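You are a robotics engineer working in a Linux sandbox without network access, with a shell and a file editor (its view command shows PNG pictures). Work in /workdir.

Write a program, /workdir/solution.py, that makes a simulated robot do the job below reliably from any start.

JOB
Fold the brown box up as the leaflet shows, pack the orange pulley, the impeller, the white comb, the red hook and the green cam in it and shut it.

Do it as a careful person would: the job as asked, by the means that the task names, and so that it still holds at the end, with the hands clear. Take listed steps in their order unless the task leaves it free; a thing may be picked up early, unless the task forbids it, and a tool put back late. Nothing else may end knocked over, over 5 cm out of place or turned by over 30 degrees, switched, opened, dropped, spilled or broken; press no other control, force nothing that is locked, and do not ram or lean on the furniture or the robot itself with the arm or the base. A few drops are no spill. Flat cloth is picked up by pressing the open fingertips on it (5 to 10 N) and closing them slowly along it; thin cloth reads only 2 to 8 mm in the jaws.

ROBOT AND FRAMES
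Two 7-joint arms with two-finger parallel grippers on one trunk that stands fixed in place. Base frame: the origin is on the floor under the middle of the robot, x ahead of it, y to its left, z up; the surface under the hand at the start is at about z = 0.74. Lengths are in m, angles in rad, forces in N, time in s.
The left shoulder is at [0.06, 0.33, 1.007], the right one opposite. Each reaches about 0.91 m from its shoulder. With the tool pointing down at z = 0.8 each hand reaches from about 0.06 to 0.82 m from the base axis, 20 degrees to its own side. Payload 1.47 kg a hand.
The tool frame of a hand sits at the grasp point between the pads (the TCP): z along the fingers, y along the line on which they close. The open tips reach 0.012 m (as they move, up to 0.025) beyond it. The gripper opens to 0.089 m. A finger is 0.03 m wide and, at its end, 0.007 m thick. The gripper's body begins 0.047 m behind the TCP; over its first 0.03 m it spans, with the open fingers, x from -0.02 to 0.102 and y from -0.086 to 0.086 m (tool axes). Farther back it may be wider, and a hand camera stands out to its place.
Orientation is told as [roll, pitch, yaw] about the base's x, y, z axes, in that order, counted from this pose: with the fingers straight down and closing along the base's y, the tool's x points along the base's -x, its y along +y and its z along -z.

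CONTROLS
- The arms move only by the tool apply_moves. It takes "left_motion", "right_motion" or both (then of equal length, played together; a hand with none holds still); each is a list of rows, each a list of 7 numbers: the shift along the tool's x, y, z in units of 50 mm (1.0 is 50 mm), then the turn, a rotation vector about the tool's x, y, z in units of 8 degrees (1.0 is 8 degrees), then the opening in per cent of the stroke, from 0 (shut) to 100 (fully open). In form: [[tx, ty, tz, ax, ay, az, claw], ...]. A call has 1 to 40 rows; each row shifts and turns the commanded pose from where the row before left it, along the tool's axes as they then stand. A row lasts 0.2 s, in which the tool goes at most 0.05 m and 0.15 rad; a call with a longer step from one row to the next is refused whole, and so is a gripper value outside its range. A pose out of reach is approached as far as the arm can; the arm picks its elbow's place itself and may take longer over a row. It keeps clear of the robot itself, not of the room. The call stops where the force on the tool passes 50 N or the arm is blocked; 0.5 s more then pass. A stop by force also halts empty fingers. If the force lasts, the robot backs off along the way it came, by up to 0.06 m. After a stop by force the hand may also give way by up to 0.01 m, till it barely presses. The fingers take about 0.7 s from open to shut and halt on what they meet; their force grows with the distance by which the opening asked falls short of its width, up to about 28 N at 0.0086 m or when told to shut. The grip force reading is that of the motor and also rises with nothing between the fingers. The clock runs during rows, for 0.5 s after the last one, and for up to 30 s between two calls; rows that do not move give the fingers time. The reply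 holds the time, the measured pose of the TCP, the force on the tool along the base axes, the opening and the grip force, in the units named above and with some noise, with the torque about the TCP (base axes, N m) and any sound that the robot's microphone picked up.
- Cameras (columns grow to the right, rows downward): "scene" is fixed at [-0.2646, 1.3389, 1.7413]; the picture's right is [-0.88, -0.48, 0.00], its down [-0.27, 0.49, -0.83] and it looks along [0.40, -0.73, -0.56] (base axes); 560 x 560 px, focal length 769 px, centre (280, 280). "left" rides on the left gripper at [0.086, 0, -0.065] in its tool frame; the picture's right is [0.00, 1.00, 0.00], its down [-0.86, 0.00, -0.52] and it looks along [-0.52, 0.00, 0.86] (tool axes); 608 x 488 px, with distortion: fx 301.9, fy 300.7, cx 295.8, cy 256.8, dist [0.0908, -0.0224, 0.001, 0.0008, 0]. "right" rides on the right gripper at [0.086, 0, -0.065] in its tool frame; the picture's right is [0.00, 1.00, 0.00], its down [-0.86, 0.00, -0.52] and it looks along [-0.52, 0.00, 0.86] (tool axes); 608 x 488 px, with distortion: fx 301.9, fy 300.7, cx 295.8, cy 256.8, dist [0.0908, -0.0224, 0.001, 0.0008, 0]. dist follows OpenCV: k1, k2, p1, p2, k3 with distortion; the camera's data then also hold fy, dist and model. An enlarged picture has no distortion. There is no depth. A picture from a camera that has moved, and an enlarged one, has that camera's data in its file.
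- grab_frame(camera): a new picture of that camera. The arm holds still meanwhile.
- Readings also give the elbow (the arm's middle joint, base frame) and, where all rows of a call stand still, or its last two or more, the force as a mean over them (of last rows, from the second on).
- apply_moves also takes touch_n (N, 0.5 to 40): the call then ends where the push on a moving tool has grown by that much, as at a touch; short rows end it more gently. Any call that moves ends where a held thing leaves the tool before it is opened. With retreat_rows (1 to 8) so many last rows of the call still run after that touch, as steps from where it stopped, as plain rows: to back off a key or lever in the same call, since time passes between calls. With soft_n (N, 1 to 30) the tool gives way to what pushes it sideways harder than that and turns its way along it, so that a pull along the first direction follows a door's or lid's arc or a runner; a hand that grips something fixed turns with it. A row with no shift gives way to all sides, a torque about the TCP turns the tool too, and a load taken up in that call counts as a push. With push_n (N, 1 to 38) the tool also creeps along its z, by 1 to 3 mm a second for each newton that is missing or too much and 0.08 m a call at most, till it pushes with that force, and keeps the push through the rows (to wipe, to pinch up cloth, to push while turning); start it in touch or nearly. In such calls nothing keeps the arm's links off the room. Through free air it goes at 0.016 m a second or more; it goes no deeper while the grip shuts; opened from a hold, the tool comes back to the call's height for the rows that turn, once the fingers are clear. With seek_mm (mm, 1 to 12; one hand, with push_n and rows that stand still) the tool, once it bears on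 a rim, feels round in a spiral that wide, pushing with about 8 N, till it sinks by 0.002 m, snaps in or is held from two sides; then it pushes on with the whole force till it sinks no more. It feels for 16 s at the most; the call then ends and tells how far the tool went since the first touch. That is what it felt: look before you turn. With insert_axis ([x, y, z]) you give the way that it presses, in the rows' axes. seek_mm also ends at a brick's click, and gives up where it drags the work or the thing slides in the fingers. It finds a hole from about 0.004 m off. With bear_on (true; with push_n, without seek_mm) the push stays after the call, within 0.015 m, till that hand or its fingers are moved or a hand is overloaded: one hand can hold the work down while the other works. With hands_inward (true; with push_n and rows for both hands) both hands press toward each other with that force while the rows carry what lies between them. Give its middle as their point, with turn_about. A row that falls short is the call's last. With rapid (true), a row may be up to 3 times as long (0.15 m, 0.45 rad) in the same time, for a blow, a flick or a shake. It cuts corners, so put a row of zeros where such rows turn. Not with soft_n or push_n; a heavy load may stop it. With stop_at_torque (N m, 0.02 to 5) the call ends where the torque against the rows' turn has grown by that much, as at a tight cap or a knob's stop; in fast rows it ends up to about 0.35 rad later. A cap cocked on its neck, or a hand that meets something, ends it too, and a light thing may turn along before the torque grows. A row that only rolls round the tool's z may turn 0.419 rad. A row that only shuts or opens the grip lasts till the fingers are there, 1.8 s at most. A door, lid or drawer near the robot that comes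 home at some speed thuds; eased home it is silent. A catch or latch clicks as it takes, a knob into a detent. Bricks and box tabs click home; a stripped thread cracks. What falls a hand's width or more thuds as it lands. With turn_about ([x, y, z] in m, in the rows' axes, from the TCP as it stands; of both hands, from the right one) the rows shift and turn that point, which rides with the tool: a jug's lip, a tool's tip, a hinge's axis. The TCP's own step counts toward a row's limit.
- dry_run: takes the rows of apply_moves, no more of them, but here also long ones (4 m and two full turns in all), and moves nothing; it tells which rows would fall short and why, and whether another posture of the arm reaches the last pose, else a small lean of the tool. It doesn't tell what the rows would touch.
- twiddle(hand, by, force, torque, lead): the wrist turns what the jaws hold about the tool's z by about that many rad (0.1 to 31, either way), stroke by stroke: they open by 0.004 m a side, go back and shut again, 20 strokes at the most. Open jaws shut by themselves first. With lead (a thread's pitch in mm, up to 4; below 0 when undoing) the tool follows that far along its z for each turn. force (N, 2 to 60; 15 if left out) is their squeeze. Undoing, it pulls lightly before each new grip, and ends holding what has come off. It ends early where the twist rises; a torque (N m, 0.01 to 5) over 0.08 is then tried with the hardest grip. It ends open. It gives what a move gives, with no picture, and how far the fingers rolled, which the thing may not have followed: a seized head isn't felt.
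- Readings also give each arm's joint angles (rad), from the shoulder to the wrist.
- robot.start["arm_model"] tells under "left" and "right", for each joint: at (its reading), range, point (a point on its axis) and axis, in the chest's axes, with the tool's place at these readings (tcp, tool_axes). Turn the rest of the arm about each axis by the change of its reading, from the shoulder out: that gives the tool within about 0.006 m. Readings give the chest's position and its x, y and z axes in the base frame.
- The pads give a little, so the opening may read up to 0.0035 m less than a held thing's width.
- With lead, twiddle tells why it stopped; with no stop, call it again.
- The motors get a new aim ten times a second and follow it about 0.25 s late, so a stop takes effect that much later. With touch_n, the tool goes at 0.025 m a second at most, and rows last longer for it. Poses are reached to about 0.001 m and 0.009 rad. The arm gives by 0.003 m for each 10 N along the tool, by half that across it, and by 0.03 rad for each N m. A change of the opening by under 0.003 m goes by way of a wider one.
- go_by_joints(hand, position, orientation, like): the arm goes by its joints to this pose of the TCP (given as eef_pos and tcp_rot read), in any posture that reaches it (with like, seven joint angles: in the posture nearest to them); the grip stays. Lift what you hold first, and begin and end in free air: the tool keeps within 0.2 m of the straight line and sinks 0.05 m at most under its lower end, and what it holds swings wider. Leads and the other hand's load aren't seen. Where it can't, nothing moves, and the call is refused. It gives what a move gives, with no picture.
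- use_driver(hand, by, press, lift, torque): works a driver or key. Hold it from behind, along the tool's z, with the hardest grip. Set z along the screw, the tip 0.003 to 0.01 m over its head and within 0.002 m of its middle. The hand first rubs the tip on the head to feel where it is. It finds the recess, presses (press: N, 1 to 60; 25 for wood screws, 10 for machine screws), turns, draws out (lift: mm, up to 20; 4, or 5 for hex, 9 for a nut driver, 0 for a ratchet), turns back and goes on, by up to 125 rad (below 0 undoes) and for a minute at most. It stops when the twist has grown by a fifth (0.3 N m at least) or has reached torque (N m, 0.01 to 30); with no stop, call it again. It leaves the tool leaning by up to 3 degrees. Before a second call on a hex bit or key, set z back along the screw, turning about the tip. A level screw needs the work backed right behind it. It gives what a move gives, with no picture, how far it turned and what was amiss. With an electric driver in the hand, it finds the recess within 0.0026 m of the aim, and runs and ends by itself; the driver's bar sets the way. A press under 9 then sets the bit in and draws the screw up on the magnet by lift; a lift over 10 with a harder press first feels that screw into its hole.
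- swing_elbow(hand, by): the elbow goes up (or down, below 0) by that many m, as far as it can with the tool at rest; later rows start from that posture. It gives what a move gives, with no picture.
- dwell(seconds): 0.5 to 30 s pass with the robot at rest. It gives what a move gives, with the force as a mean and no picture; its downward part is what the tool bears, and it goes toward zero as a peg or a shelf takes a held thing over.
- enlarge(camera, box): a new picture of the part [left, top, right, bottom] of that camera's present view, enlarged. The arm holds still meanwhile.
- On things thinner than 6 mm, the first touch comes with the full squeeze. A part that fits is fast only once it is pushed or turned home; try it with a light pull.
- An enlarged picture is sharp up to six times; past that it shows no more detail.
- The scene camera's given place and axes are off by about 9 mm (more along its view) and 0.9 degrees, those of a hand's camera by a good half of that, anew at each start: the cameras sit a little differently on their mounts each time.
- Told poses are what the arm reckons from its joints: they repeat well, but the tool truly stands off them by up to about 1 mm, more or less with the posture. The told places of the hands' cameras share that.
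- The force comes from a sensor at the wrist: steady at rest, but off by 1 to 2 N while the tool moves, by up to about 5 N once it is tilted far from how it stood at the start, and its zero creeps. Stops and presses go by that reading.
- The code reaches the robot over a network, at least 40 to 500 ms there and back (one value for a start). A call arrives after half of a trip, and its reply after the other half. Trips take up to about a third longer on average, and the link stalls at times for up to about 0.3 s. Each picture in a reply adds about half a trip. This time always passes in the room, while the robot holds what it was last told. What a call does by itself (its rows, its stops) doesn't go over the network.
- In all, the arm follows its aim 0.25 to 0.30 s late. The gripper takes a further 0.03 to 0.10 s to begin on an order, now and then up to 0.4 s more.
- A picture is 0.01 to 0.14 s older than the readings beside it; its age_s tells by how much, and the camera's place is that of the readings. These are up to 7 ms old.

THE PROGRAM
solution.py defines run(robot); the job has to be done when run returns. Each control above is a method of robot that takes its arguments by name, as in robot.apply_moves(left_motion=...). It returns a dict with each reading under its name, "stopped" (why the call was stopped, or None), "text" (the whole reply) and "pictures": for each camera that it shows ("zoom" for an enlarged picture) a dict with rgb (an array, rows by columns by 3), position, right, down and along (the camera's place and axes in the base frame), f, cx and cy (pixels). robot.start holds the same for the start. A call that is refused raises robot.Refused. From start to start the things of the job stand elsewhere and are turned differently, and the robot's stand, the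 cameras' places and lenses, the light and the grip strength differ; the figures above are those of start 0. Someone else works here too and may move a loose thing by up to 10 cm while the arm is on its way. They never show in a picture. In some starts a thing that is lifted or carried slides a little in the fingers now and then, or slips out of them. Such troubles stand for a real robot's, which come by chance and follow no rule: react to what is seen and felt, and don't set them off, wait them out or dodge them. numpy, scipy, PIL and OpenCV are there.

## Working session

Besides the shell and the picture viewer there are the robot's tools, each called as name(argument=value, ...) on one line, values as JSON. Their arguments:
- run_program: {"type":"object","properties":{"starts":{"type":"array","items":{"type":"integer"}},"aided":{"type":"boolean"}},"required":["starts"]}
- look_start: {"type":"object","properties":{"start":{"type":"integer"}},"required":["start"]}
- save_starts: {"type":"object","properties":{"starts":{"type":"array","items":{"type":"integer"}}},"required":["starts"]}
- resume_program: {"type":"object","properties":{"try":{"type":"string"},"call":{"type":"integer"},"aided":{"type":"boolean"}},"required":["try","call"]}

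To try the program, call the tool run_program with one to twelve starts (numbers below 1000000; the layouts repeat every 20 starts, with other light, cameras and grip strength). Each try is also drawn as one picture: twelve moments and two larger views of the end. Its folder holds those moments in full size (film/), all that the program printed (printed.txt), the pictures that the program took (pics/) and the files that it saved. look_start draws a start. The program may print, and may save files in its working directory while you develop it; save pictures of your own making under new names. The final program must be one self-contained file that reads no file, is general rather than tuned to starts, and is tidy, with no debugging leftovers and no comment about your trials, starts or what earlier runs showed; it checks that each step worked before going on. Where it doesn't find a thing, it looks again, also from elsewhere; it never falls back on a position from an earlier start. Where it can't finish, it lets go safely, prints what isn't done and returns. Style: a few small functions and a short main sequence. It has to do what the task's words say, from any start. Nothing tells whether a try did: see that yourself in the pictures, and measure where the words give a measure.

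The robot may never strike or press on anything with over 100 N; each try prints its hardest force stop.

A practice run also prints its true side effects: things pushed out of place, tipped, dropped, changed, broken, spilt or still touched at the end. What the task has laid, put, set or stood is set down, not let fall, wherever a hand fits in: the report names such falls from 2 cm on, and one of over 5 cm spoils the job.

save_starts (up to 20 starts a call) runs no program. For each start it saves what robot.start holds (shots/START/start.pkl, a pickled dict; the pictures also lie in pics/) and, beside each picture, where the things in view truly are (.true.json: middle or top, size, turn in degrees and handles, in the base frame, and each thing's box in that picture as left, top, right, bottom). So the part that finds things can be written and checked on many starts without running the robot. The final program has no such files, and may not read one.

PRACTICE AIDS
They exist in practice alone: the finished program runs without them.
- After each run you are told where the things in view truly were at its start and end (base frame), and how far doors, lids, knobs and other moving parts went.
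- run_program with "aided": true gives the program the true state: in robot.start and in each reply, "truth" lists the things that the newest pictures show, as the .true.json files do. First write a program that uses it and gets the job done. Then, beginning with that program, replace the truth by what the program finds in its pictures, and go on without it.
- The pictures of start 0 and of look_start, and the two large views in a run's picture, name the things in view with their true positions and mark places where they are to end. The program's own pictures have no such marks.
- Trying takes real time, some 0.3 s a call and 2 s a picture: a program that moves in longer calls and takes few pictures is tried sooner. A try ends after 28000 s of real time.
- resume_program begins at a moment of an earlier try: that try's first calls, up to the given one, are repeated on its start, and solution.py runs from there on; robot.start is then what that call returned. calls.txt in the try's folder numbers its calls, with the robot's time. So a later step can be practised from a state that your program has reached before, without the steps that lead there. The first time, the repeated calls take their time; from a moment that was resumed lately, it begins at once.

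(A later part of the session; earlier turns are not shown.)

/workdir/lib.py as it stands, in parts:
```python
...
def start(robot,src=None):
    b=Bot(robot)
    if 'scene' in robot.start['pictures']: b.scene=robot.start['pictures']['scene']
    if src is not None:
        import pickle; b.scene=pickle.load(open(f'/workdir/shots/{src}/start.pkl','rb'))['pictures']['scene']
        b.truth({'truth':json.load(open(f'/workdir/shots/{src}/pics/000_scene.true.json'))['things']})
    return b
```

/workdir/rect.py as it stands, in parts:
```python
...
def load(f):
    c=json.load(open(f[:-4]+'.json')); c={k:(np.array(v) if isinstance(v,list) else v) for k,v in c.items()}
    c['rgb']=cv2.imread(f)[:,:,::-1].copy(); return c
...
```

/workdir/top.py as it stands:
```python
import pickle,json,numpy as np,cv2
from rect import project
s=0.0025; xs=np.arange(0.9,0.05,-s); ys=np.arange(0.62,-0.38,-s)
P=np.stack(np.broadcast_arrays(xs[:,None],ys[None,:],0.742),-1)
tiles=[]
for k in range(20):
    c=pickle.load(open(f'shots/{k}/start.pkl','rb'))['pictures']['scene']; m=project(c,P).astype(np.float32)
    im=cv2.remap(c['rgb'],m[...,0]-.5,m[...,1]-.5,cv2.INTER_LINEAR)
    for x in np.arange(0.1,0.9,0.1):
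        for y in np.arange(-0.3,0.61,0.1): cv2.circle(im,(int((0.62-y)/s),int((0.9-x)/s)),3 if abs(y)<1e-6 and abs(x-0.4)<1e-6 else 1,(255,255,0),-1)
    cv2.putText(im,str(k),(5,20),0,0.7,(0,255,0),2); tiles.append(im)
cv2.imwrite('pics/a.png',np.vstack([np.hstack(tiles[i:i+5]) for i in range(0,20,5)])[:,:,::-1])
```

View /workdir/pics/a.png

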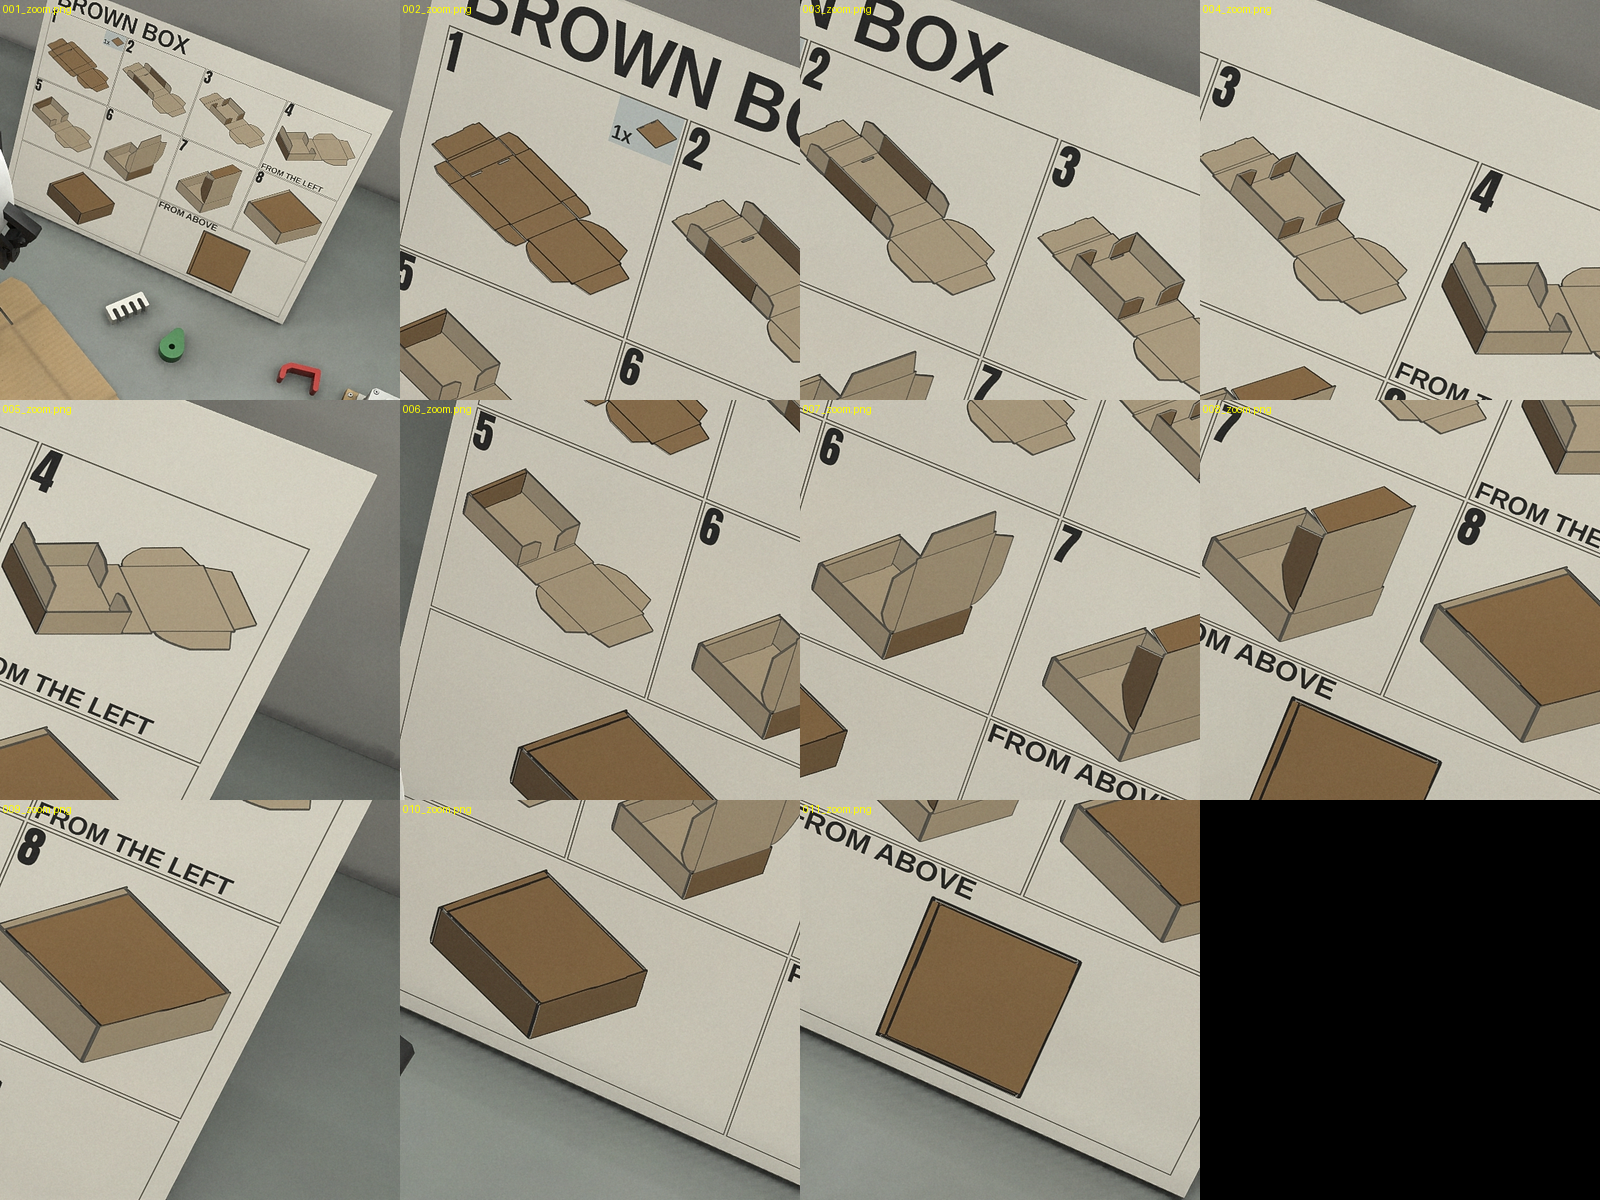

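```bash
cd /workdir; python3 top.py
```

```text
(no output)
```

View /workdir/pics/a.png

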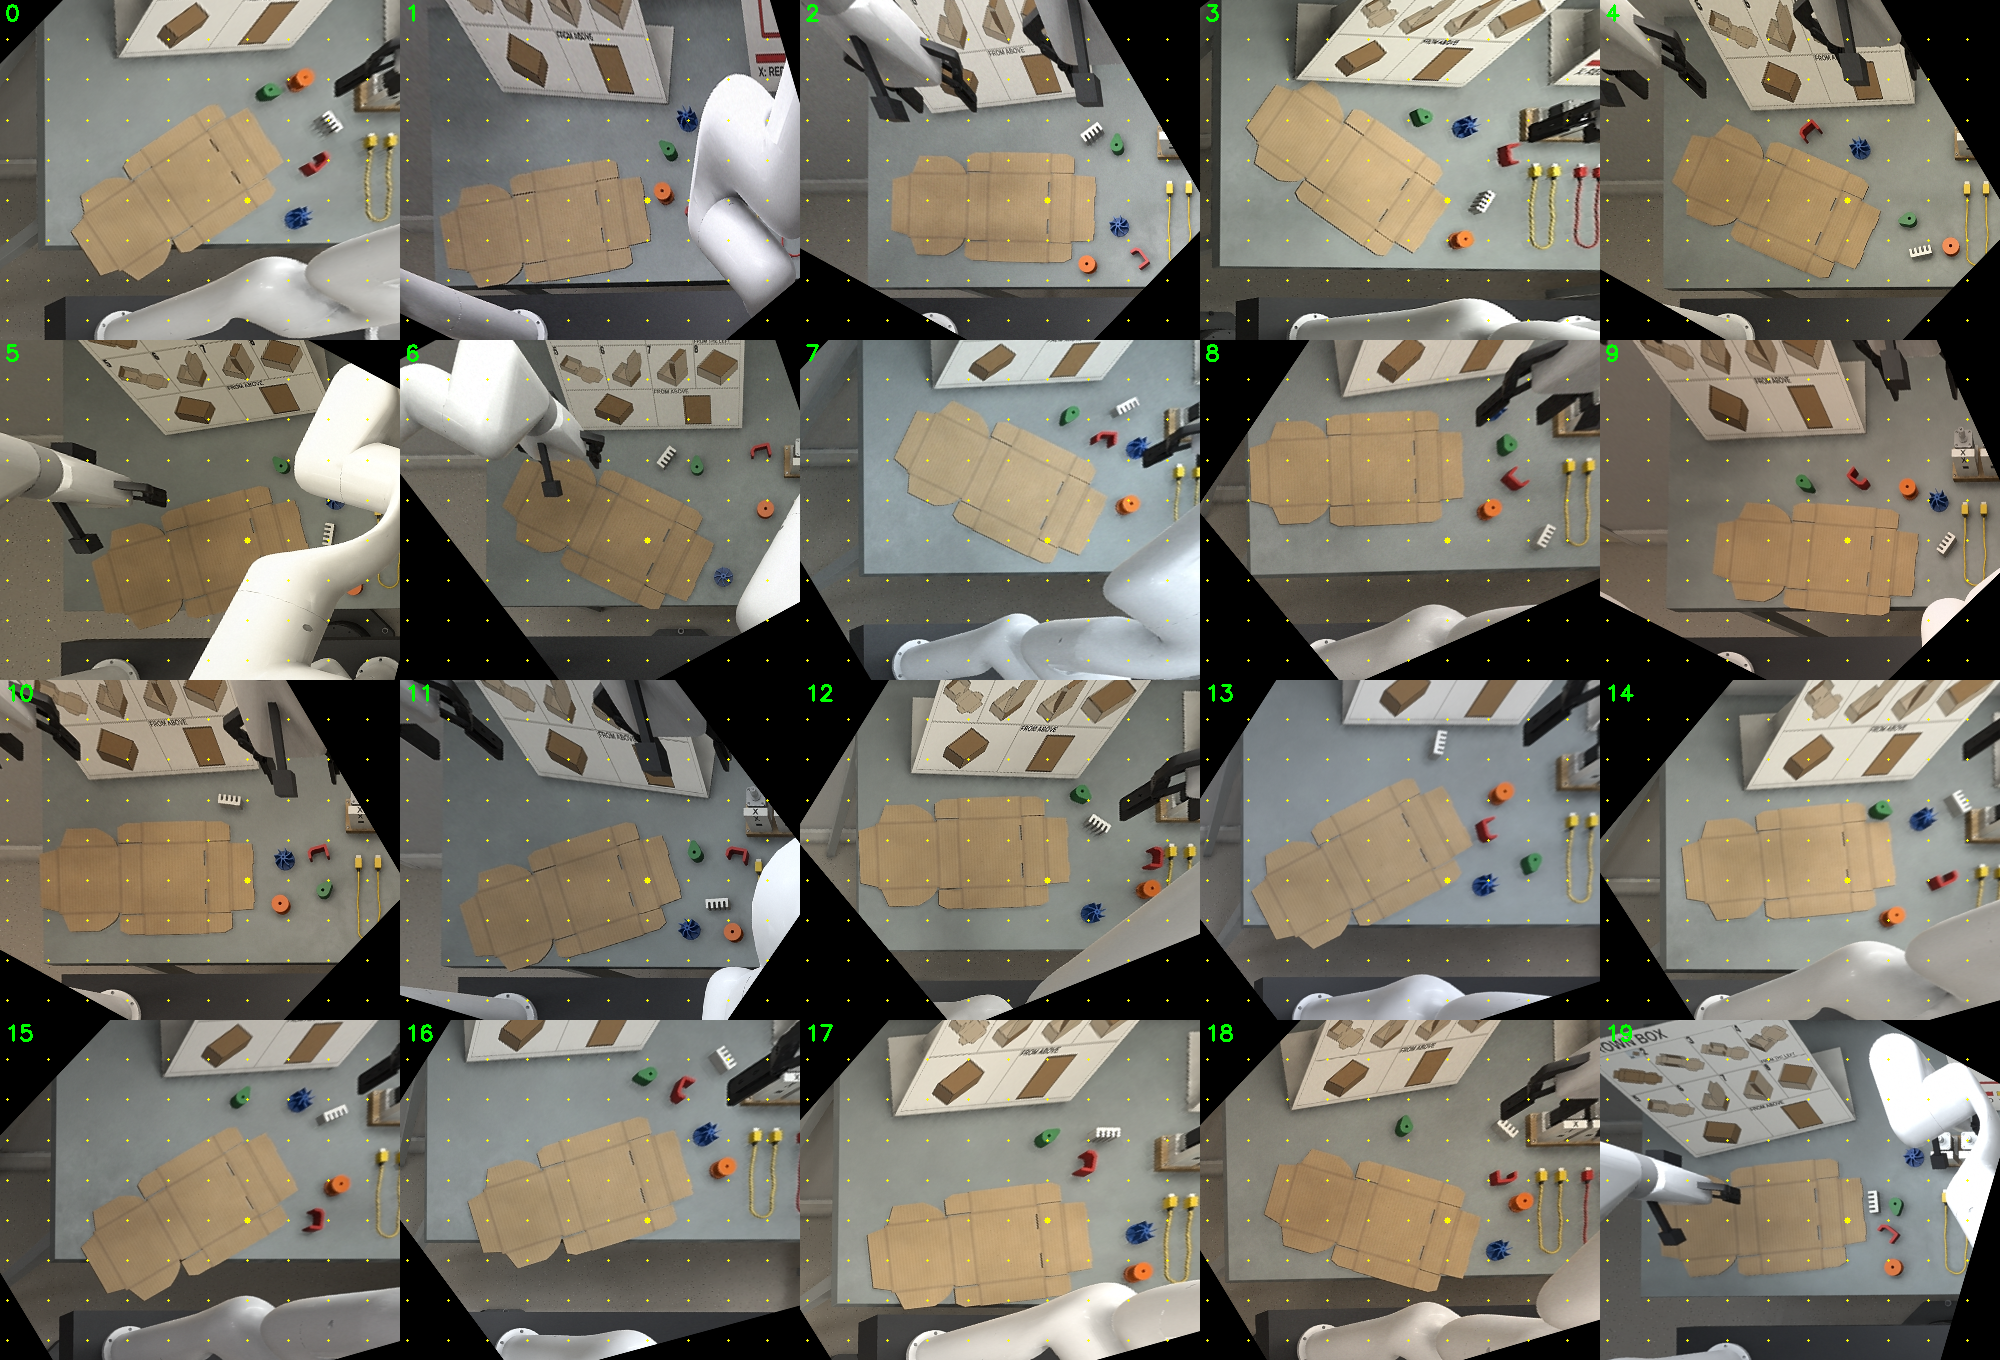

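```bash
cd /workdir; mkdir -p old; mv lib.py steps.py old/; cat > core.py <<'E'
import numpy as np
from collections import namedtuple
from scipy.spatial.transform import Rotation

DOWN = np.diag([-1.0, 1.0, -1.0])
STROKE = 88.9
HANDS = ("left", "right")
Stop = namedtuple("Stop", "tcp axes width pace")


def vec(*a):
    return np.array(a, float)


def turn(axis, degrees):
    return Rotation.from_euler(axis, degrees, degrees=True).as_matrix()


def polar(degrees):
    return np.cos(np.radians(degrees)), np.sin(np.radians(degrees))


def grip(yaw=0, lean_u=0, lean_v=0):
    """Tool axes: fingers down, turned by yaw, the wrist then leant toward +u and +v."""
    return turn("x", -lean_v) @ turn("y", lean_u) @ turn("z", yaw) @ DOWN


def finger_reach(width):
    """How far the finger tips stand beyond the TCP at this opening."""
    return np.sqrt(55 ** 2 - (width / 2 - 9) ** 2) - 30.04


class Arms:
    """Both hands, moved by way points that are given in mm in the frame of the box."""

    def __init__(self, robot):
        self.robot, self.reply = robot, robot.start
        self.origin, self.frame = vec(0, 0, 740), np.eye(3)
        self.aim, self.zero = {}, {h: np.zeros(3) for h in HANDS}
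        for hand in HANDS:
            self.aim[hand] = Stop(*self.pose(hand), self.width(hand), 0)

    def set_frame(self, x, y, yaw):
        self.origin[:2], self.frame = (x, y), turn("z", yaw)

    def to_base(self, point):
        return self.origin + np.asarray(point, float) @ self.frame.T

    def to_box(self, point):
        return (np.asarray(point, float) - self.origin) @ self.frame

    def pose(self, hand):
        axes = Rotation.from_euler("xyz", self.reply[hand + "_tcp_rot"]).as_matrix() @ DOWN
        return 1000 * np.array(self.reply[hand + "_eef_pos"]), axes

    def width(self, hand):
        return 1000 * self.reply[hand + "_width"]

    def tip(self, hand, offset=(0, 0, 0)):
        tcp, axes = self.pose(hand)
        return self.to_box(tcp + axes @ (vec(0, 0, finger_reach(self.width(hand))) + offset))

    def force(self, hand):
        reading = self.reply.get(hand + "_mean force", self.reply[hand + "_wrist_force"])
        return (np.array(reading) - self.zero[hand]) @ self.frame

    def settle(self, hand):
        """With the hand in free air: take its pose as its aim and its force reading as zero."""
        self.zero[hand] = self.zero[hand] + self.frame @ self.force(hand)
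        self.resync(hand)

    def resync(self, hand):
        self.aim[hand] = Stop(*self.pose(hand), self.aim[hand].width, 0)

    def at(self, point, axes, width=0, pace=40, offset=(0, 0, 0)):
        """Way point that puts the middle of the tips, or a point offset from it, at this point."""
        axes = self.frame @ axes
        return Stop(self.to_base(point) - axes @ (vec(0, 0, finger_reach(width)) + offset), axes, width, pace)

    def by(self, hand, shift=(0, 0, 0), width=None, pace=40):
        """Way point at this shift from the hand's present aim."""
        aim = self.aim[hand]
        return Stop(aim.tcp + self.frame @ shift, aim.axes, aim.width if width is None else width, pace)

    def move(self, hold=0, options=None, **ways):
        """Runs the hands' way points together; says whether all of them were reached."""
        steps = self.interpolate(ways, hold)
        for first in range(0, len(next(iter(steps.values()))), 40):
            rows = {}
            for hand, stops in steps.items():
                part = stops[first:first + 40]
                rows[hand + "_motion"] = [row(a, b) for a, b in zip([self.aim[hand]] + part, part)]
                self.aim[hand] = part[-1]
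            self.reply = self.robot.apply_moves(**rows, **(options or {}))
            if self.reply["stopped"] or "out of reach" in self.reply["text"]:
                for hand in ways:
                    self.resync(hand)
                return False
        return True

    def interpolate(self, ways, hold):
        steps = {hand: [self.aim[hand]] for hand in ways}
        for stops in zip(*ways.values()):
            legs = [(steps[h][-1], s, Rotation.from_matrix(steps[h][-1].axes.T @ s.axes).as_rotvec())
                    for h, s in zip(ways, stops)]
            count = max(max(np.linalg.norm(b.tcp - a.tcp) / b.pace, np.linalg.norm(spin) / 0.14) for a, b, spin in legs)
            count = max(1, int(np.ceil(count - 1e-6)))
            for hand, (a, b, spin) in zip(ways, legs):
                steps[hand] += [Stop(a.tcp + t * (b.tcp - a.tcp), a.axes @ Rotation.from_rotvec(t * spin).as_matrix(),
                                     a.width + t * (b.width - a.width), 0) for t in np.arange(1, count + 1) / count]
        return {hand: stops[1:] + stops[-1:] * hold for hand, stops in steps.items()}

    def push(self, hand, direction, newtons, way=None, hold=0):
        """Runs a way while the hand keeps pushing along a direction."""
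        axis = self.aim[hand].axes.T @ self.frame @ direction
        return self.move(hold, dict(push_n=newtons, insert_axis=axis.tolist()), **{hand: way or [self.by(hand)]})

    def bear(self, hand, force):
        """Shifts the aim of a hand that is in touch until the work pushes back with this force."""
        for _ in range(4):
            miss = self.force(hand) - force
            if np.linalg.norm(miss) < 3:
                break
            self.move(1, **{hand: [self.by(hand, miss * vec(0.35, 0.35, 0.33), pace=5)]})

    def roll(self, hand, degrees):
        """Turns a hand about its own axis, anticlockwise as seen from above."""
        count = int(np.ceil(abs(degrees) / 23))
        aim = self.aim[hand]
        rows = [[0, 0, 0, 0, 0, -degrees / count / 8, min(100, 100 * aim.width / STROKE)]] * count
        self.reply = self.robot.apply_moves(**{hand + "_motion": rows})
        self.aim[hand] = aim._replace(axes=aim.axes @ turn("z", -degrees))


def row(a, b):
    spin = Rotation.from_matrix(a.axes.T @ b.axes).as_rotvec(degrees=True)
    return [*(a.axes.T @ (b.tcp - a.tcp) / 50).tolist(), *(spin / 8).tolist(), float(np.clip(100 * b.width / STROKE, 0, 100))]
E
cat > dev.py <<'E'
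import sys,json,pickle,inspect
from core import *
np.set_printoptions(precision=3,suppress=True,linewidth=200)
class Dev(Arms):
    verbose=True
    def __init__(s,robot,src=None,frame=None):
        super().__init__(robot); s.T={}
        if src is None: s.scene=robot.start['pictures']['scene']; s.take(robot.start,True)
        else:
            s.scene=pickle.load(open(f'/workdir/shots/{src}/start.pkl','rb'))['pictures']['scene']
            s.take({'truth':json.load(open(f'/workdir/shots/{src}/pics/000_scene.true.json'))['things']},True)
        if frame is not None: s.set_frame(*frame)
    def take(s,r,set=False):
        T={t['name']:t for t in r.get('truth',[])}; s.T.update(T); b=T.get('brown box')
        if set and b: s.set_frame(b['centre'][0]*1000,b['centre'][1]*1000,b['yaw'])
        return T
    def move(s,hold=0,options=None,tag=None,**ways):
        ok=super().move(hold,options,**ways)
        if s.verbose or not ok or tag: s.show(tag or '%s:%d'%(lambda f:(f.function,f.lineno))([f for f in inspect.stack(0)[1:] if f.function not in('push','move')][0]),list(ways))
        return ok
    def show(s,tag,hs=HANDS):
        r=s.reply; o=f"[{r['t']}] {tag}"; f=lambda v,n=0:'('+' '.join(f'{x:.{n}f}' for x in v)+')'
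        for h in hs:
            o+=f" {h[0].upper()}{f(s.tip(h),1)} e{f((s.pose(h)[0]-s.aim[h].tcp)@s.frame)} F{f(s.force(h))}"+(f" w{s.width(h):.1f}" if s.width(h)>0.2 else '')
        extra=[l for l in r['text'].split('\n') if l and not l.startswith(('stops so far','left_','right_','chest','t:','left joints','right joints'))]
        print(o,*[e[:150] for e in extra])
    def look(s,tag='',cam='scene',half=220,mid=(0,40,20),set=False):
        if cam=='scene':
            c=s.scene; d=s.to_base(mid)/1000-c['position']; z=d@c['along']; x=c['f']*(d@c['right'])/z+c['cx']; y=c['f']*(d@c['down'])/z+c['cy']; k=c['f']*half/1000/z
            r=s.robot.enlarge(camera='scene',box=[int(max(0,x-k)),int(max(0,y-k)),int(min(560,x+k)),int(min(560,y+k))])
        else: r=s.robot.grab_frame(camera=cam)
        T=s.take(r); b=T.get('brown box')
        short=lambda n:''.join(w[0] for w in n.split()[2:]) if n.count(' ')>3 else n[10:]
        print('   LOOK',tag,(s.to_box(np.array(b['centre'])*1000).round(0).tolist(),b['yaw'],b['tilt']) if b else '',{short(n):round(t['now']) for n,t in sorted(T.items()) if 'now' in t and abs(t['now'])>1.4})
        if set: s.take(r,True); print('   frame',s.origin,b and b['yaw'])
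        return r
E
cat > steps.py <<'E'
from core import *
U,V,Z=np.eye(3)
def hold_down(arms,hand,point,axes,brace=(0,0,0)):
    arms.move(**{hand:[arms.at(point+75*Z,axes),arms.at(point+9*Z,axes)]}); arms.settle(hand)
    arms.move(1,**{hand:[arms.at(point-3*Z,axes,pace=5)]})
    arms.bear(hand,26*Z+brace)
def lift_edge(arms,hand,hinge,out,length,axes,newtons,rise):
    """hinge: point on table; out: unit vector from hinge to edge"""
    nose=(-15*np.sign(axes[:,0]@out),0,0)
    def at(d,z,pace=40): return arms.at(hinge+d*out+z*Z,axes,0,pace,nose)
    arms.move(**{hand:[at(length+8,70),at(length+8,4)]}); arms.settle(hand)
    arms.move(1,**{hand:[at(length+8,-1.2,3)]})
    arms.push(hand,-out,newtons,hold=8)
    edge=(arms.tip(hand,nose)-hinge)@out
    arms.push(hand,-out,newtons,[arms.by(hand,rise*Z,pace=2.5)])
    arms.move(**{hand:[arms.by(hand,30*out,pace=8)]}); arms.resync(hand)
    return at,edge
def fold_side(arms,s,top=165):
    out=s*U; axes=grip(90+90*s)
    hold_down(arms,'right',-45*out,grip(90-90*s,0,-30),-5*out)
    at,edge=lift_edge(arms,'left',86.5*out,out,53,axes,14,28); print('edge',edge); arms.look()
    d0=edge-53
    way=[at(d0+60,1),at(d0+46,1,5)]+[at(d0+53*c-7,53*n-10,5) for c,n in map(polar,range(20,56,7))]
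    arms.move(left=way); arms.look()
    arms.move(1,left=[at(d0+42*c+1.5*n,1.5+42*n-1.5*c,8) for c,n in map(polar,np.linspace(70,top,9))]); arms.look()
    arms.move(left=[at(d0-15,50,15),at(d0+10,80,20)]); arms.look()
    arms.move(right=[arms.by('right',12*Z,pace=6),arms.by('right',80*Z)]); arms.look(set=True)
E
cat > solution.py <<'E'
import sys; sys.path.insert(0,'/workdir')
from dev import *
from steps import *
def run(robot):
    a=Dev(robot)
    a.move(left=[a.at((-160,30,150),grip())],right=[a.at((45,-200,200),grip())])
    a.roll('right',-180)
    fold_side(a,-1)
    a.move(left=[a.at((-60,120,150),grip())],right=[a.at((0,-100,120),grip(180,0,-30))])
    a.roll('right',180); a.roll('left',180)
    a.move(right=[a.at((-45,0,90),grip(0,0,-30))])
    a.move(left=[a.at((160,100,120),grip(180))])
    fold_side(a,1,172)
E
```

```text
(no output)
```

run_program(starts=[10,14], aided=true)

```text
start 10: the program ran to its end; ended at 82 s after 47 calls; force stops 1, the hardest at 50 N; side effects: none; picture: runs/015_start10/film.png
truly, at the start (base frame, m): brown box middle [0.4, 0.18, 0.741], turned 1.0 degrees; orange pulley middle [0.331, -0.085, 0.748], turned 23.0 degrees; brown box inside top [0.4, 0.182, 0.743], turned 1.0 degrees; impeller middle [0.444, -0.093, 0.748], turned 101.0 degrees; white comb middle [0.584, 0.038, 0.748], turned -97.0 degrees; red hook middle [0.455, -0.177, 0.748], turned 105.0 degrees; green cam middle [0.368, -0.194, 0.748], turned -44.0 degrees; brown box right side middle [0.513, 0.182, 0.741], turned to -0.0 degrees (shut 90.0, open 0.0); brown box right back ear middle [0.511, 0.29, 0.741], turned to 0.0 degrees (shut 90.0, open 0.0); brown box back wall middle [0.398, 0.288, 0.741], turned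 to -0.0 degrees (shut 90.0, open 0.0); yellow plug middle [0.434, -0.276, 0.745], turned -90.0 degrees; brown box right front ear middle [0.516, 0.075, 0.741], turned to -0.0 degrees (shut 90.0, open 0.0); brown box right lid wing middle [0.498, 0.397, 0.741], turned to 0.0 degrees (shut 90.0, open 0.0); brown box front wall middle [0.403, 0.072, 0.741], turned to -0.0 degrees (shut 90.0, open 0.0); yellow plug middle [0.434, -0.324, 0.745], turned -90.0 degrees; brown box lid middle [0.396, 0.391, 0.741], turned to 0.0 degrees (shut 90.0, open 0.0)
truly, at the end (base frame, m): brown box middle [0.409, 0.179, 0.741], turned 1.0 degrees; orange pulley middle [0.331, -0.085, 0.748], turned 23.0 degrees; brown box inside top [0.409, 0.18, 0.743], turned 1.0 degrees; impeller middle [0.444, -0.093, 0.748], turned 101.0 degrees; white comb middle [0.584, 0.038, 0.748], turned -97.0 degrees; brown box right side middle [0.501, 0.181, 0.768], turned to 77.9 degrees (shut 90.0, open 0.0); brown box left side middle [0.296, 0.176, 0.742], turned to 1.0 degrees (shut 90.0, open 0.0); brown box right back ear middle [0.509, 0.286, 0.765], turned to -21.6 degrees (shut 90.0, open 0.0); brown box right front ear middle [0.514, 0.075, 0.765], turned to -21.7 degrees (shut 90.0, open 0.0); brown box front wall middle [0.412, 0.07, 0.742], turned to 0.0 degrees (shut 90.0, open 0.0); brown box left front ear middle [0.299, 0.069, 0.742], turned to -0.0 degrees (shut 90.0, open 0.0); brown box back wall middle [0.407, 0.287, 0.742], turned to 0.0 degrees (shut 90.0, open 0.0); brown box wall top middle [0.412, 0.04, 0.742], turned to 0.0 degrees (shut 90.0, open 0.0); brown box left back ear middle [0.294, 0.284, 0.742], turned to 0.1 degrees (shut 90.0, open 0.0); brown box inner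 wall middle [0.413, 0.011, 0.742], turned to 0.0 degrees (shut 90.0, open 0.0); box leaflet middle [0.751, 0.185, 0.873], turned -86.0 degrees
truly, parts that move: brown box right side turns from 90 (shut) to 0 (open) degrees: -0 at the start, -0 to 149.2 on the way, 77.9 at the end; brown box right back ear turns from 90 (shut) to 0 (open) degrees: 0 at the start, -34.1 to 0 on the way, -21.6 at the end; brown box back wall turns from 90 (shut) to 0 (open) degrees: -0 at the start, -0 to 0.1 on the way, 0 at the end; brown box right front ear turns from 90 (shut) to 0 (open) degrees: -0 at the start, -34.2 to -0 on the way, -21.7 at the end; brown box right lid wing turns from 90 (shut) to 0 (open) degrees: 0 at the start, 0 to 0 on the way, 0 at the end; brown box front wall turns from 90 (shut) to 0 (open) degrees: -0 at the start, -0 to -0 on the way, 0 at the end; brown box lid turns from 90 (shut) to 0 (open) degrees: 0 at the start, 0 to 0 on the way, -0 at the end; brown box left side turns from 90 (shut) to 0 (open) degrees: -0 at the start, -0 to 1.1 on the way, 1 at the end
0)
[13.6] bear:124 R(46.2 0.1 3.9) e(7 1 17) F(2 -1 22)
[14.7] bear:124 R(46.2 -0.1 3.7) e(8 1 18) F(2 -1 24)
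[16.4] lift_edge:11 L(-163.2 -0.5 4.6) e(-1 -1 1) F(0 0 0)
[17.8] lift_edge:12 L(-162.3 0.0 0.3) e(0 0 1) F(-1 1 4)
[19.1] lift_edge:13 L(-156.1 0.5 0.2) e(0 0 0) F(-4 1 9) stopped in row 4 (left hand): the force on the tool passed its limit at 50 N (the readings are from after the stop); the commanded pose is now the mea
[22.2] lift_edge:15 L(-95.5 0.1 27.9) e(61 -0 -0) F(-0 0 -0)
[23.8] lift_edge:16 L(-125.2 0.6 27.7) e(61 0 -0) F(0 -0 0)
edge 54.61631119569461
   LOOK  ([9.0, 1.0, 1.0], 1.0, 0) {}
[28.2] fold_side:24 L(-126.9 0.0 34.1) e(-0 0 1) F(-0 0 0)
   LOOK  ([9.0, 1.0, 1.0], 1.0, 0) {}
[33.0] fold_side:25 L(-63.1 -0.6 14.0) e(-0 -1 0) F(-0 0 -0)
   LOOK  ([9.0, 1.0, 1.0], 1.0, 0) {}
[35.0] fold_side:26 L(-112.9 0.3 79.6) e(0 0 -0) F(0 -0 -0)
   LOOK  ([9.0, 1.0, 1.0], 1.0, 0) {}
[36.8] fold_side:27 R(44.6 -1.2 83.9) e(6 0 18) F(0 0 0)
   LOOK  ([9.0, 1.0, 1.0], 1.0, 0) {}
   frame [409. 181. 740.] 1.0
[39.4] run:9 L(-59.8 119.6 149.4) e(0 -0 -1) F(-0 0 -0) R(5.3 -100.0 135.2) e(5 -0 15) F(-0 0 0)
[47.5] run:11 R(-37.8 0.1 106.6) e(7 -0 16) F(-0 0 0)
[49.6] run:12 L(161.2 99.2 118.4) e(1 -1 -2) F(-0 -0 -0)
[51.8] hold_down:4 R(-37.3 2.3 25.6) e(7 2 16) F(-0 0 0)
[53.9] hold_down:5 R(-43.3 1.4 4.2) e(2 1 7) F(-1 -2 11)
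[55.2] bear:124 R(-43.3 1.5 3.9) e(0 2 12) F(-5 -4 20)
[56.4] bear:124 R(-43.5 1.8 3.9) e(0 4 14) F(-5 -4 22)
[57.5] bear:124 R(-43.4 1.7 3.9) e(0 5 15) F(-5 -3 23)
[58.6] bear:124 R(-43.4 1.8 4.0) e(0 6 16) F(-5 -2 23)
[60.3] lift_edge:11 L(162.8 -1.1 3.7) e(0 -1 -0) F(0 0 -0)
[61.7] lift_edge:12 L(162.2 -0.0 0.4) e(-0 -0 2) F(-2 0 4)
[64.2] lift_edge:13 L(155.2 1.1 2.3) e(-8 1 3) F(11 -0 1)
[67.3] lift_edge:15 L(147.5 1.0 28.7) e(-15 1 2) F(9 0 2)
[68.9] lift_edge:16 L(171.3 0.3 25.4) e(-21 0 -1) F(-0 0 0)
edge 53.70385530108868
   LOOK  ([0.0, 0.0, 1.0], 1.0, 0) {'right side': 10}
[73.1] fold_side:24 L(130.0 0.3 37.8) e(4 0 4) F(6 0 3)
   LOOK  ([0.0, 0.0, 1.0], 1.0, 0) {'right side': 60}
[77.9] fold_side:25 L(68.7 -0.7 23.7) e(8 -1 15) F(2 3 24)
   LOOK  ([0.0, 0.0, 1.0], 1.0, 0) {'rbe': -34, 'rfe': -34, 'right side': 149}
[80.1] fold_side:26 L(112.6 0.1 80.8) e(0 0 1) F(-0 0 0)
   LOOK  ([0.0, 0.0, 1.0], 1.0, 0) {'rbe': -22, 'rfe': -22, 'right side': 78}
[82.0] fold_side:27 R(-43.3 -5.1 68.2) e(0 -1 0) F(0 -0 0)
   LOOK  ([-0.0, -2.0, 1.0], 1.0, 0) {'rbe': -22, 'rfe': -22, 'right side': 78}
   frame [409. 179. 740.] 1.0

start 14: the program ran to its end; ended at 83 s after 47 calls; force stops 0; side effects: none; picture: runs/015_start14/film.png
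truly, at the start (base frame, m): brown box middle [0.465, 0.085, 0.741], turned 6.0 degrees; orange pulley middle [0.319, -0.097, 0.748], turned 173.0 degrees; brown box inside top [0.465, 0.086, 0.743], turned 6.0 degrees; impeller middle [0.568, -0.18, 0.748], turned 129.0 degrees; white comb middle [0.605, -0.264, 0.748], turned -151.0 degrees; red hook middle [0.413, -0.224, 0.748], turned -65.0 degrees; green cam middle [0.587, -0.072, 0.748], turned -125.0 degrees; brown box front wall middle [0.476, -0.023, 0.741], turned to -0.0 degrees (shut 90.0, open 0.0); brown box left side middle [0.353, 0.074, 0.741], turned to -0.0 degrees (shut 90.0, open 0.0); brown box back wall middle [0.455, 0.192, 0.741], turned to -0.0 degrees (shut 90.0, open 0.0); brown box right side middle [0.578, 0.096, 0.741], turned to -0.0 degrees (shut 90.0, open 0.0); brown box wall top middle [0.479, -0.053, 0.741], turned to -0.0 degrees (shut 90.0, open 0.0); brown box left front ear middle [0.363, -0.033, 0.741], turned to -0.0 degrees (shut 90.0, open 0.0); brown box right front ear middle [0.588, -0.011, 0.741], turned to -0.0 degrees (shut 90.0, open 0.0); brown box inner wall middle [0.482, -0.082, 0.741], turned to -0.0 degrees (shut 90.0, open 0.0); brown box left back ear middle [0.342, 0.181, 0.741], turned to 0.0 degrees (shut 90.0, open 0.0)
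truly, at the end (base frame, m): brown box middle [0.463, 0.083, 0.742], turned 5.0 degrees; orange pulley middle [0.319, -0.097, 0.748], turned 173.0 degrees; brown box inside top [0.463, 0.085, 0.743], turned 5.0 degrees; impeller middle [0.568, -0.18, 0.748], turned 129.0 degrees; white comb middle [0.605, -0.264, 0.748], turned -151.0 degrees; red hook middle [0.413, -0.224, 0.748], turned -65.0 degrees; green cam middle [0.587, -0.072, 0.748], turned -125.0 degrees; brown box left side middle [0.372, 0.075, 0.768], turned to 80.9 degrees (shut 90.0, open 0.0); brown box right side middle [0.555, 0.092, 0.768], turned to 77.7 degrees (shut 90.0, open 0.0); brown box left front ear middle [0.367, -0.029, 0.765], turned to -30.6 degrees (shut 90.0, open 0.0); brown box right front ear middle [0.573, -0.013, 0.766], turned to -17.4 degrees (shut 90.0, open 0.0); brown box right back ear middle [0.553, 0.198, 0.766], turned to -17.3 degrees (shut 90.0, open 0.0); brown box front wall middle [0.473, -0.025, 0.742], turned to 0.0 degrees (shut 90.0, open 0.0); brown box left back ear middle [0.348, 0.177, 0.765], turned to -30.4 degrees (shut 90.0, open 0.0); brown box back wall middle [0.453, 0.191, 0.742], turned to 0.0 degrees (shut 90.0, open 0.0); brown box wall top middle [0.476, -0.054, 0.742], turned to -0.0 degrees (shut 90.0, open 0.0)
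truly, parts that move: brown box front wall turns from 90 (shut) to 0 (open) degrees: -0 at the start, -0 to -0 on the way, 0 at the end; brown box left side turns from 90 (shut) to 0 (open) degrees: -0 at the start, -0 to 155.8 on the way, 80.9 at the end; brown box back wall turns from 90 (shut) to 0 (open) degrees: -0 at the start, -0 to 0.1 on the way, 0 at the end; brown box right side turns from 90 (shut) to 0 (open) degrees: -0 at the start, -0 to 148.7 on the way, 77.7 at the end; brown box wall top turns from 90 (shut) to 0 (open) degrees: -0 at the start, -0 to -0 on the way, -0 at the end; brown box left front ear turns from 90 (shut) to 0 (open) degrees: -0 at the start, -57.3 to -0 on the way, -30.6 at the end; brown box right front ear turns from 90 (shut) to 0 (open) degrees: -0 at the start, -32.6 to -0 on the way, -17.4 at the end; brown box inner wall turns from 90 (shut) to 0 (open) degrees: -0 at the start, -0 to -0 on the way, -0 at the end
 -1 3) F(0 -0 0)
[23.9] lift_edge:13 L(-153.0 -1.0 1.1) e(10 -1 2) F(-11 -1 4)
[27.0] lift_edge:15 L(-145.7 -0.3 26.8) e(17 -0 -0) F(-9 -0 -0)
[28.5] lift_edge:16 L(-170.3 -1.1 28.9) e(22 -1 2) F(0 -0 0)
edge 51.464541847517324
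   LOOK  ([2.0, 1.0, 1.0], 5.0, 0) {'left side': 8}
[32.6] fold_side:24 L(-125.7 0.0 32.9) e(-2 0 -1) F(-4 -2 0)
   LOOK  ([3.0, 1.0, 1.0], 5.0, 0) {'left side': 61}
[37.3] fold_side:25 L(-62.7 0.2 20.3) e(-3 0 6) F(-12 4 19)
   LOOK  ([3.0, 1.0, 1.0], 5.0, 0) {'lbe': -57, 'lfe': -57, 'left side': 156}
[39.3] fold_side:26 L(-110.0 0.7 79.2) e(0 1 -1) F(0 -0 -0)
   LOOK  ([3.0, 1.0, 1.0], 5.0, 0) {'lbe': -32, 'lfe': -32, 'left side': 81}
[41.0] fold_side:27 R(37.3 -0.8 66.4) e(-1 0 0) F(0 0 -0)
   LOOK  ([-2.0, -1.0, 2.0], 5.0, 0) {'lbe': -31, 'lfe': -31, 'left side': 81}
   frame [463.  84. 740.] 5.0
[42.9] run:9 L(-60.3 121.1 149.1) e(-0 1 -1) F(0 -0 0) R(-0.1 -99.7 120.2) e(-0 0 0) F(0 0 -0)
[50.1] run:11 R(-45.0 0.2 89.9) e(0 0 0) F(0 -0 -0)
[52.0] run:12 L(160.4 102.8 118.0) e(0 3 -2) F(0 -0 0)
[53.2] hold_down:4 R(-45.0 0.3 7.8) e(0 0 -1) F(-0 -0 0)
[54.7] hold_down:5 R(-44.5 1.2 3.7) e(0 1 7) F(-3 -4 14)
[55.8] bear:124 R(-44.4 1.3 3.5) e(0 2 10) F(-5 -3 20)
[56.9] bear:124 R(-44.4 1.3 3.3) e(0 3 12) F(-7 -4 25)
[58.0] bear:124 R(-44.3 1.4 3.4) e(1 5 13) F(-4 0 22)
[59.1] bear:124 R(-44.2 1.4 3.3) e(0 5 14) F(-6 -1 25)
[61.5] lift_edge:11 L(163.1 1.3 2.8) e(1 1 -1) F(-0 -1 0)
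[62.8] lift_edge:12 L(162.9 0.7 -0.1) e(0 1 1) F(-1 1 2)
[65.3] lift_edge:13 L(153.9 1.6 2.5) e(-9 2 4) F(11 -0 0)
[68.4] lift_edge:15 L(146.0 1.7 28.6) e(-17 2 2) F(9 0 1)
[70.0] lift_edge:16 L(170.5 0.8 26.0) e(-22 1 -1) F(1 1 -1)
edge 52.41560841891038
   LOOK  ([0.0, 1.0, 1.0], 5.0, 0) {'lbe': -30, 'lfe': -31, 'left side': 81, 'right side': 11}
[74.2] fold_side:24 L(128.3 0.3 37.5) e(4 0 4) F(6 1 3)
   LOOK  ([0.0, 1.0, 1.0], 5.0, 0) {'lbe': -30, 'lfe': -31, 'left side': 81, 'right side': 60}
[78.9] fold_side:25 L(67.7 -1.3 23.8) e(8 -1 15) F(5 3 20)
   LOOK  ([0.0, 1.0, 1.0], 5.0, 0) {'lbe': -30, 'lfe': -31, 'left side': 81, 'rbe': -33, 'rfe': -33, 'right side': 149}
[81.2] fold_side:26 L(110.6 -0.1 80.4) e(-0 -0 0) F(1 1 -0)
   LOOK  ([0.0, 1.0, 1.0], 5.0, 0) {'lbe': -30, 'lfe': -31, 'left side': 81, 'rbe': -17, 'rfe': -17, 'right side': 78}
[83.0] fold_side:27 R(-45.3 -3.7 69.2) e(-1 0 0) F(0 -0 -0)
   LOOK  ([-0.0, -1.0, 2.0], 5.0, 0) {'lbe': -30, 'lfe': -31, 'left side': 81, 'rbe': -17, 'rfe': -17, 'right side': 78}
   frame [463.  83. 740.] 5.0
```

```bash
cd /workdir; python3 - <<'E'
import re
s=open('core.py').read()
a=s.index('    def push(self'); b=s.index('    def bear(self')
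s=s[:a]+s[b:]
s=s.replace("for _ in range(4):\n            miss","for _ in range(2):\n            miss").replace("miss * vec(0.35, 0.35, 0.33), pace=5","0.5 * miss, pace=4")
s=s.replace("                for hand in ways:\n                    self.resync(hand)","                for hand in HANDS:\n                    self.resync(hand)")
open('core.py','w').write(s)
E
cat > steps.py <<'E'
from core import *
U,V,Z=np.eye(3)
def hold_down(arms,hand,point,axes,brace=(0,0,0)):
    arms.move(**{hand:[arms.at(point+80*Z,axes),arms.at(point+12*Z,axes)]}); arms.settle(hand)
    arms.move(1,**{hand:[arms.at(point+2*Z,axes,pace=4),arms.at(point-9*Z,axes,pace=4)]})
    arms.bear(hand,25*Z+brace)
def let_up(arms,hand,height=90):
    tip=arms.tip(hand); axes=arms.frame.T@arms.aim[hand].axes
    arms.move(**{hand:[arms.at(tip+3*Z,axes,pace=5),arms.at(tip+height*Z,axes)]})
def lift_edge(arms,hand,hinge,out,length,axes,newtons,rise):
    nose=(-15*np.sign(axes[:,0]@out),0,0)
    def at(d,z,pace=40): return arms.at(hinge+d*out+z*Z,axes,0,pace,nose)
    arms.move(**{hand:[at(length+7,80),at(length+7,6)]}); arms.settle(hand)
    arms.move(1,**{hand:[at(length+7,-1.2,3),at(length-0.6*newtons,-2,2.5)]})
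    arms.bear(hand,newtons*out+3*Z)
    edge=(arms.tip(hand,nose)-hinge)@out
    way=[arms.by(hand,z*Z-(length-np.sqrt(length**2-z*z))*out,pace=4) for z in np.linspace(0,rise,5)[1:]]
    arms.move(**{hand:way+[at(edge+8,rise,8),at(edge+8,1,15)]})
    return lambda d,z,pace=40: at(d+edge-length,z,pace)
def fold_side(arms,s,top=150):
    out=s*U; axes=grip(90+90*s)
    hold_down(arms,'right',-45*out,grip(90-90*s,0,-30),-5*out)
    at=lift_edge(arms,'left',86.5*out,out,53,axes,13,28)
    way=[at(46,1,5)]+[at(53*c-7,53*n-10,6) for c,n in map(polar,range(20,56,7))]
    arms.move(1,left=way+[at(42*c+1.5*n,1.5+42*n-1.5*c,10) for c,n in map(polar,np.linspace(70,top,8))])
    arms.move(left=[at(-15,50,15),at(10,85,20)])
    let_up(arms,'right'); arms.look(set=True)
def ear(arms,hand,s,e,axes):
    hinge=vec(s*92,e*78.5,20); way=[]
    for a in np.arange(-45,181,15.):
        c,n=polar(a); along=vec(-s*n,e*c,0); back=vec(s*c,e*n,0)
        way.append(hinge+42*along+back*(1.5+15*abs(c)+7*abs(n)))
    arms.move(**{hand:[arms.at(way[0]+65*Z,axes),arms.at(way[0],axes,pace=20)]})
    arms.move(1,**{hand:[arms.at(p,axes,pace=20) for p in way[1:]]})
    off=way[-1]+vec(-s*22,-e*12,0)
    arms.move(**{hand:[arms.at(off,axes,pace=15),arms.at(off+70*Z,axes)]})
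def ears(arms,hand,holder,e,axes,hold_axes):
    arms.move(**{hand:[arms.at((0,e*130,100),axes)],holder:[arms.at((0,-e*50,100),hold_axes)]})
    hold_down(arms,holder,vec(0,-e*50,0),hold_axes)
    for s in (-1,1): ear(arms,hand,s,e,axes)
    arms.look()
def front_wall(arms):
    axes=grip(90)
    at=lift_edge(arms,'right',-81.5*V,-V,110,axes,8,45); arms.look()
    way=[at(104,8,5)]+[at(110*c-7,110*n-14,8) for c,n in map(polar,range(16,56,7))]
    arms.move(1,right=way+[at(95*c+1.5*n,1.5+95*n-1.5*c,10) for c,n in map(polar,np.linspace(60,100,5))]); arms.look()
E
cat > solution.py <<'E'
import sys; sys.path.insert(0,'/workdir')
from dev import *
from steps import *
def run(robot):
    a=Dev(robot)
    a.move(left=[a.at((-160,30,150),grip())],right=[a.at((45,-200,200),grip())])
    a.roll('right',-180)
    fold_side(a,-1)
    a.move(left=[a.at((-60,120,150),grip())],right=[a.at((0,-100,120),grip(180,0,-30))])
    a.roll('right',180); a.roll('left',180)
    a.move(right=[a.at((-45,0,90),grip(0,0,-30))])
    a.move(left=[a.at((160,100,120),grip(180))])
    fold_side(a,1)
    ears(a,'left','right',1,grip(180),grip(0,0,-30))
    let_up(a,'right')
    ears(a,'right','left',-1,grip(0,0,-10),grip(180,0,25))
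    a.move(right=[a.at((0,-220,120),grip(0))]); a.roll('right',-270)
    front_wall(a)
E
```

```text
(no output)
```

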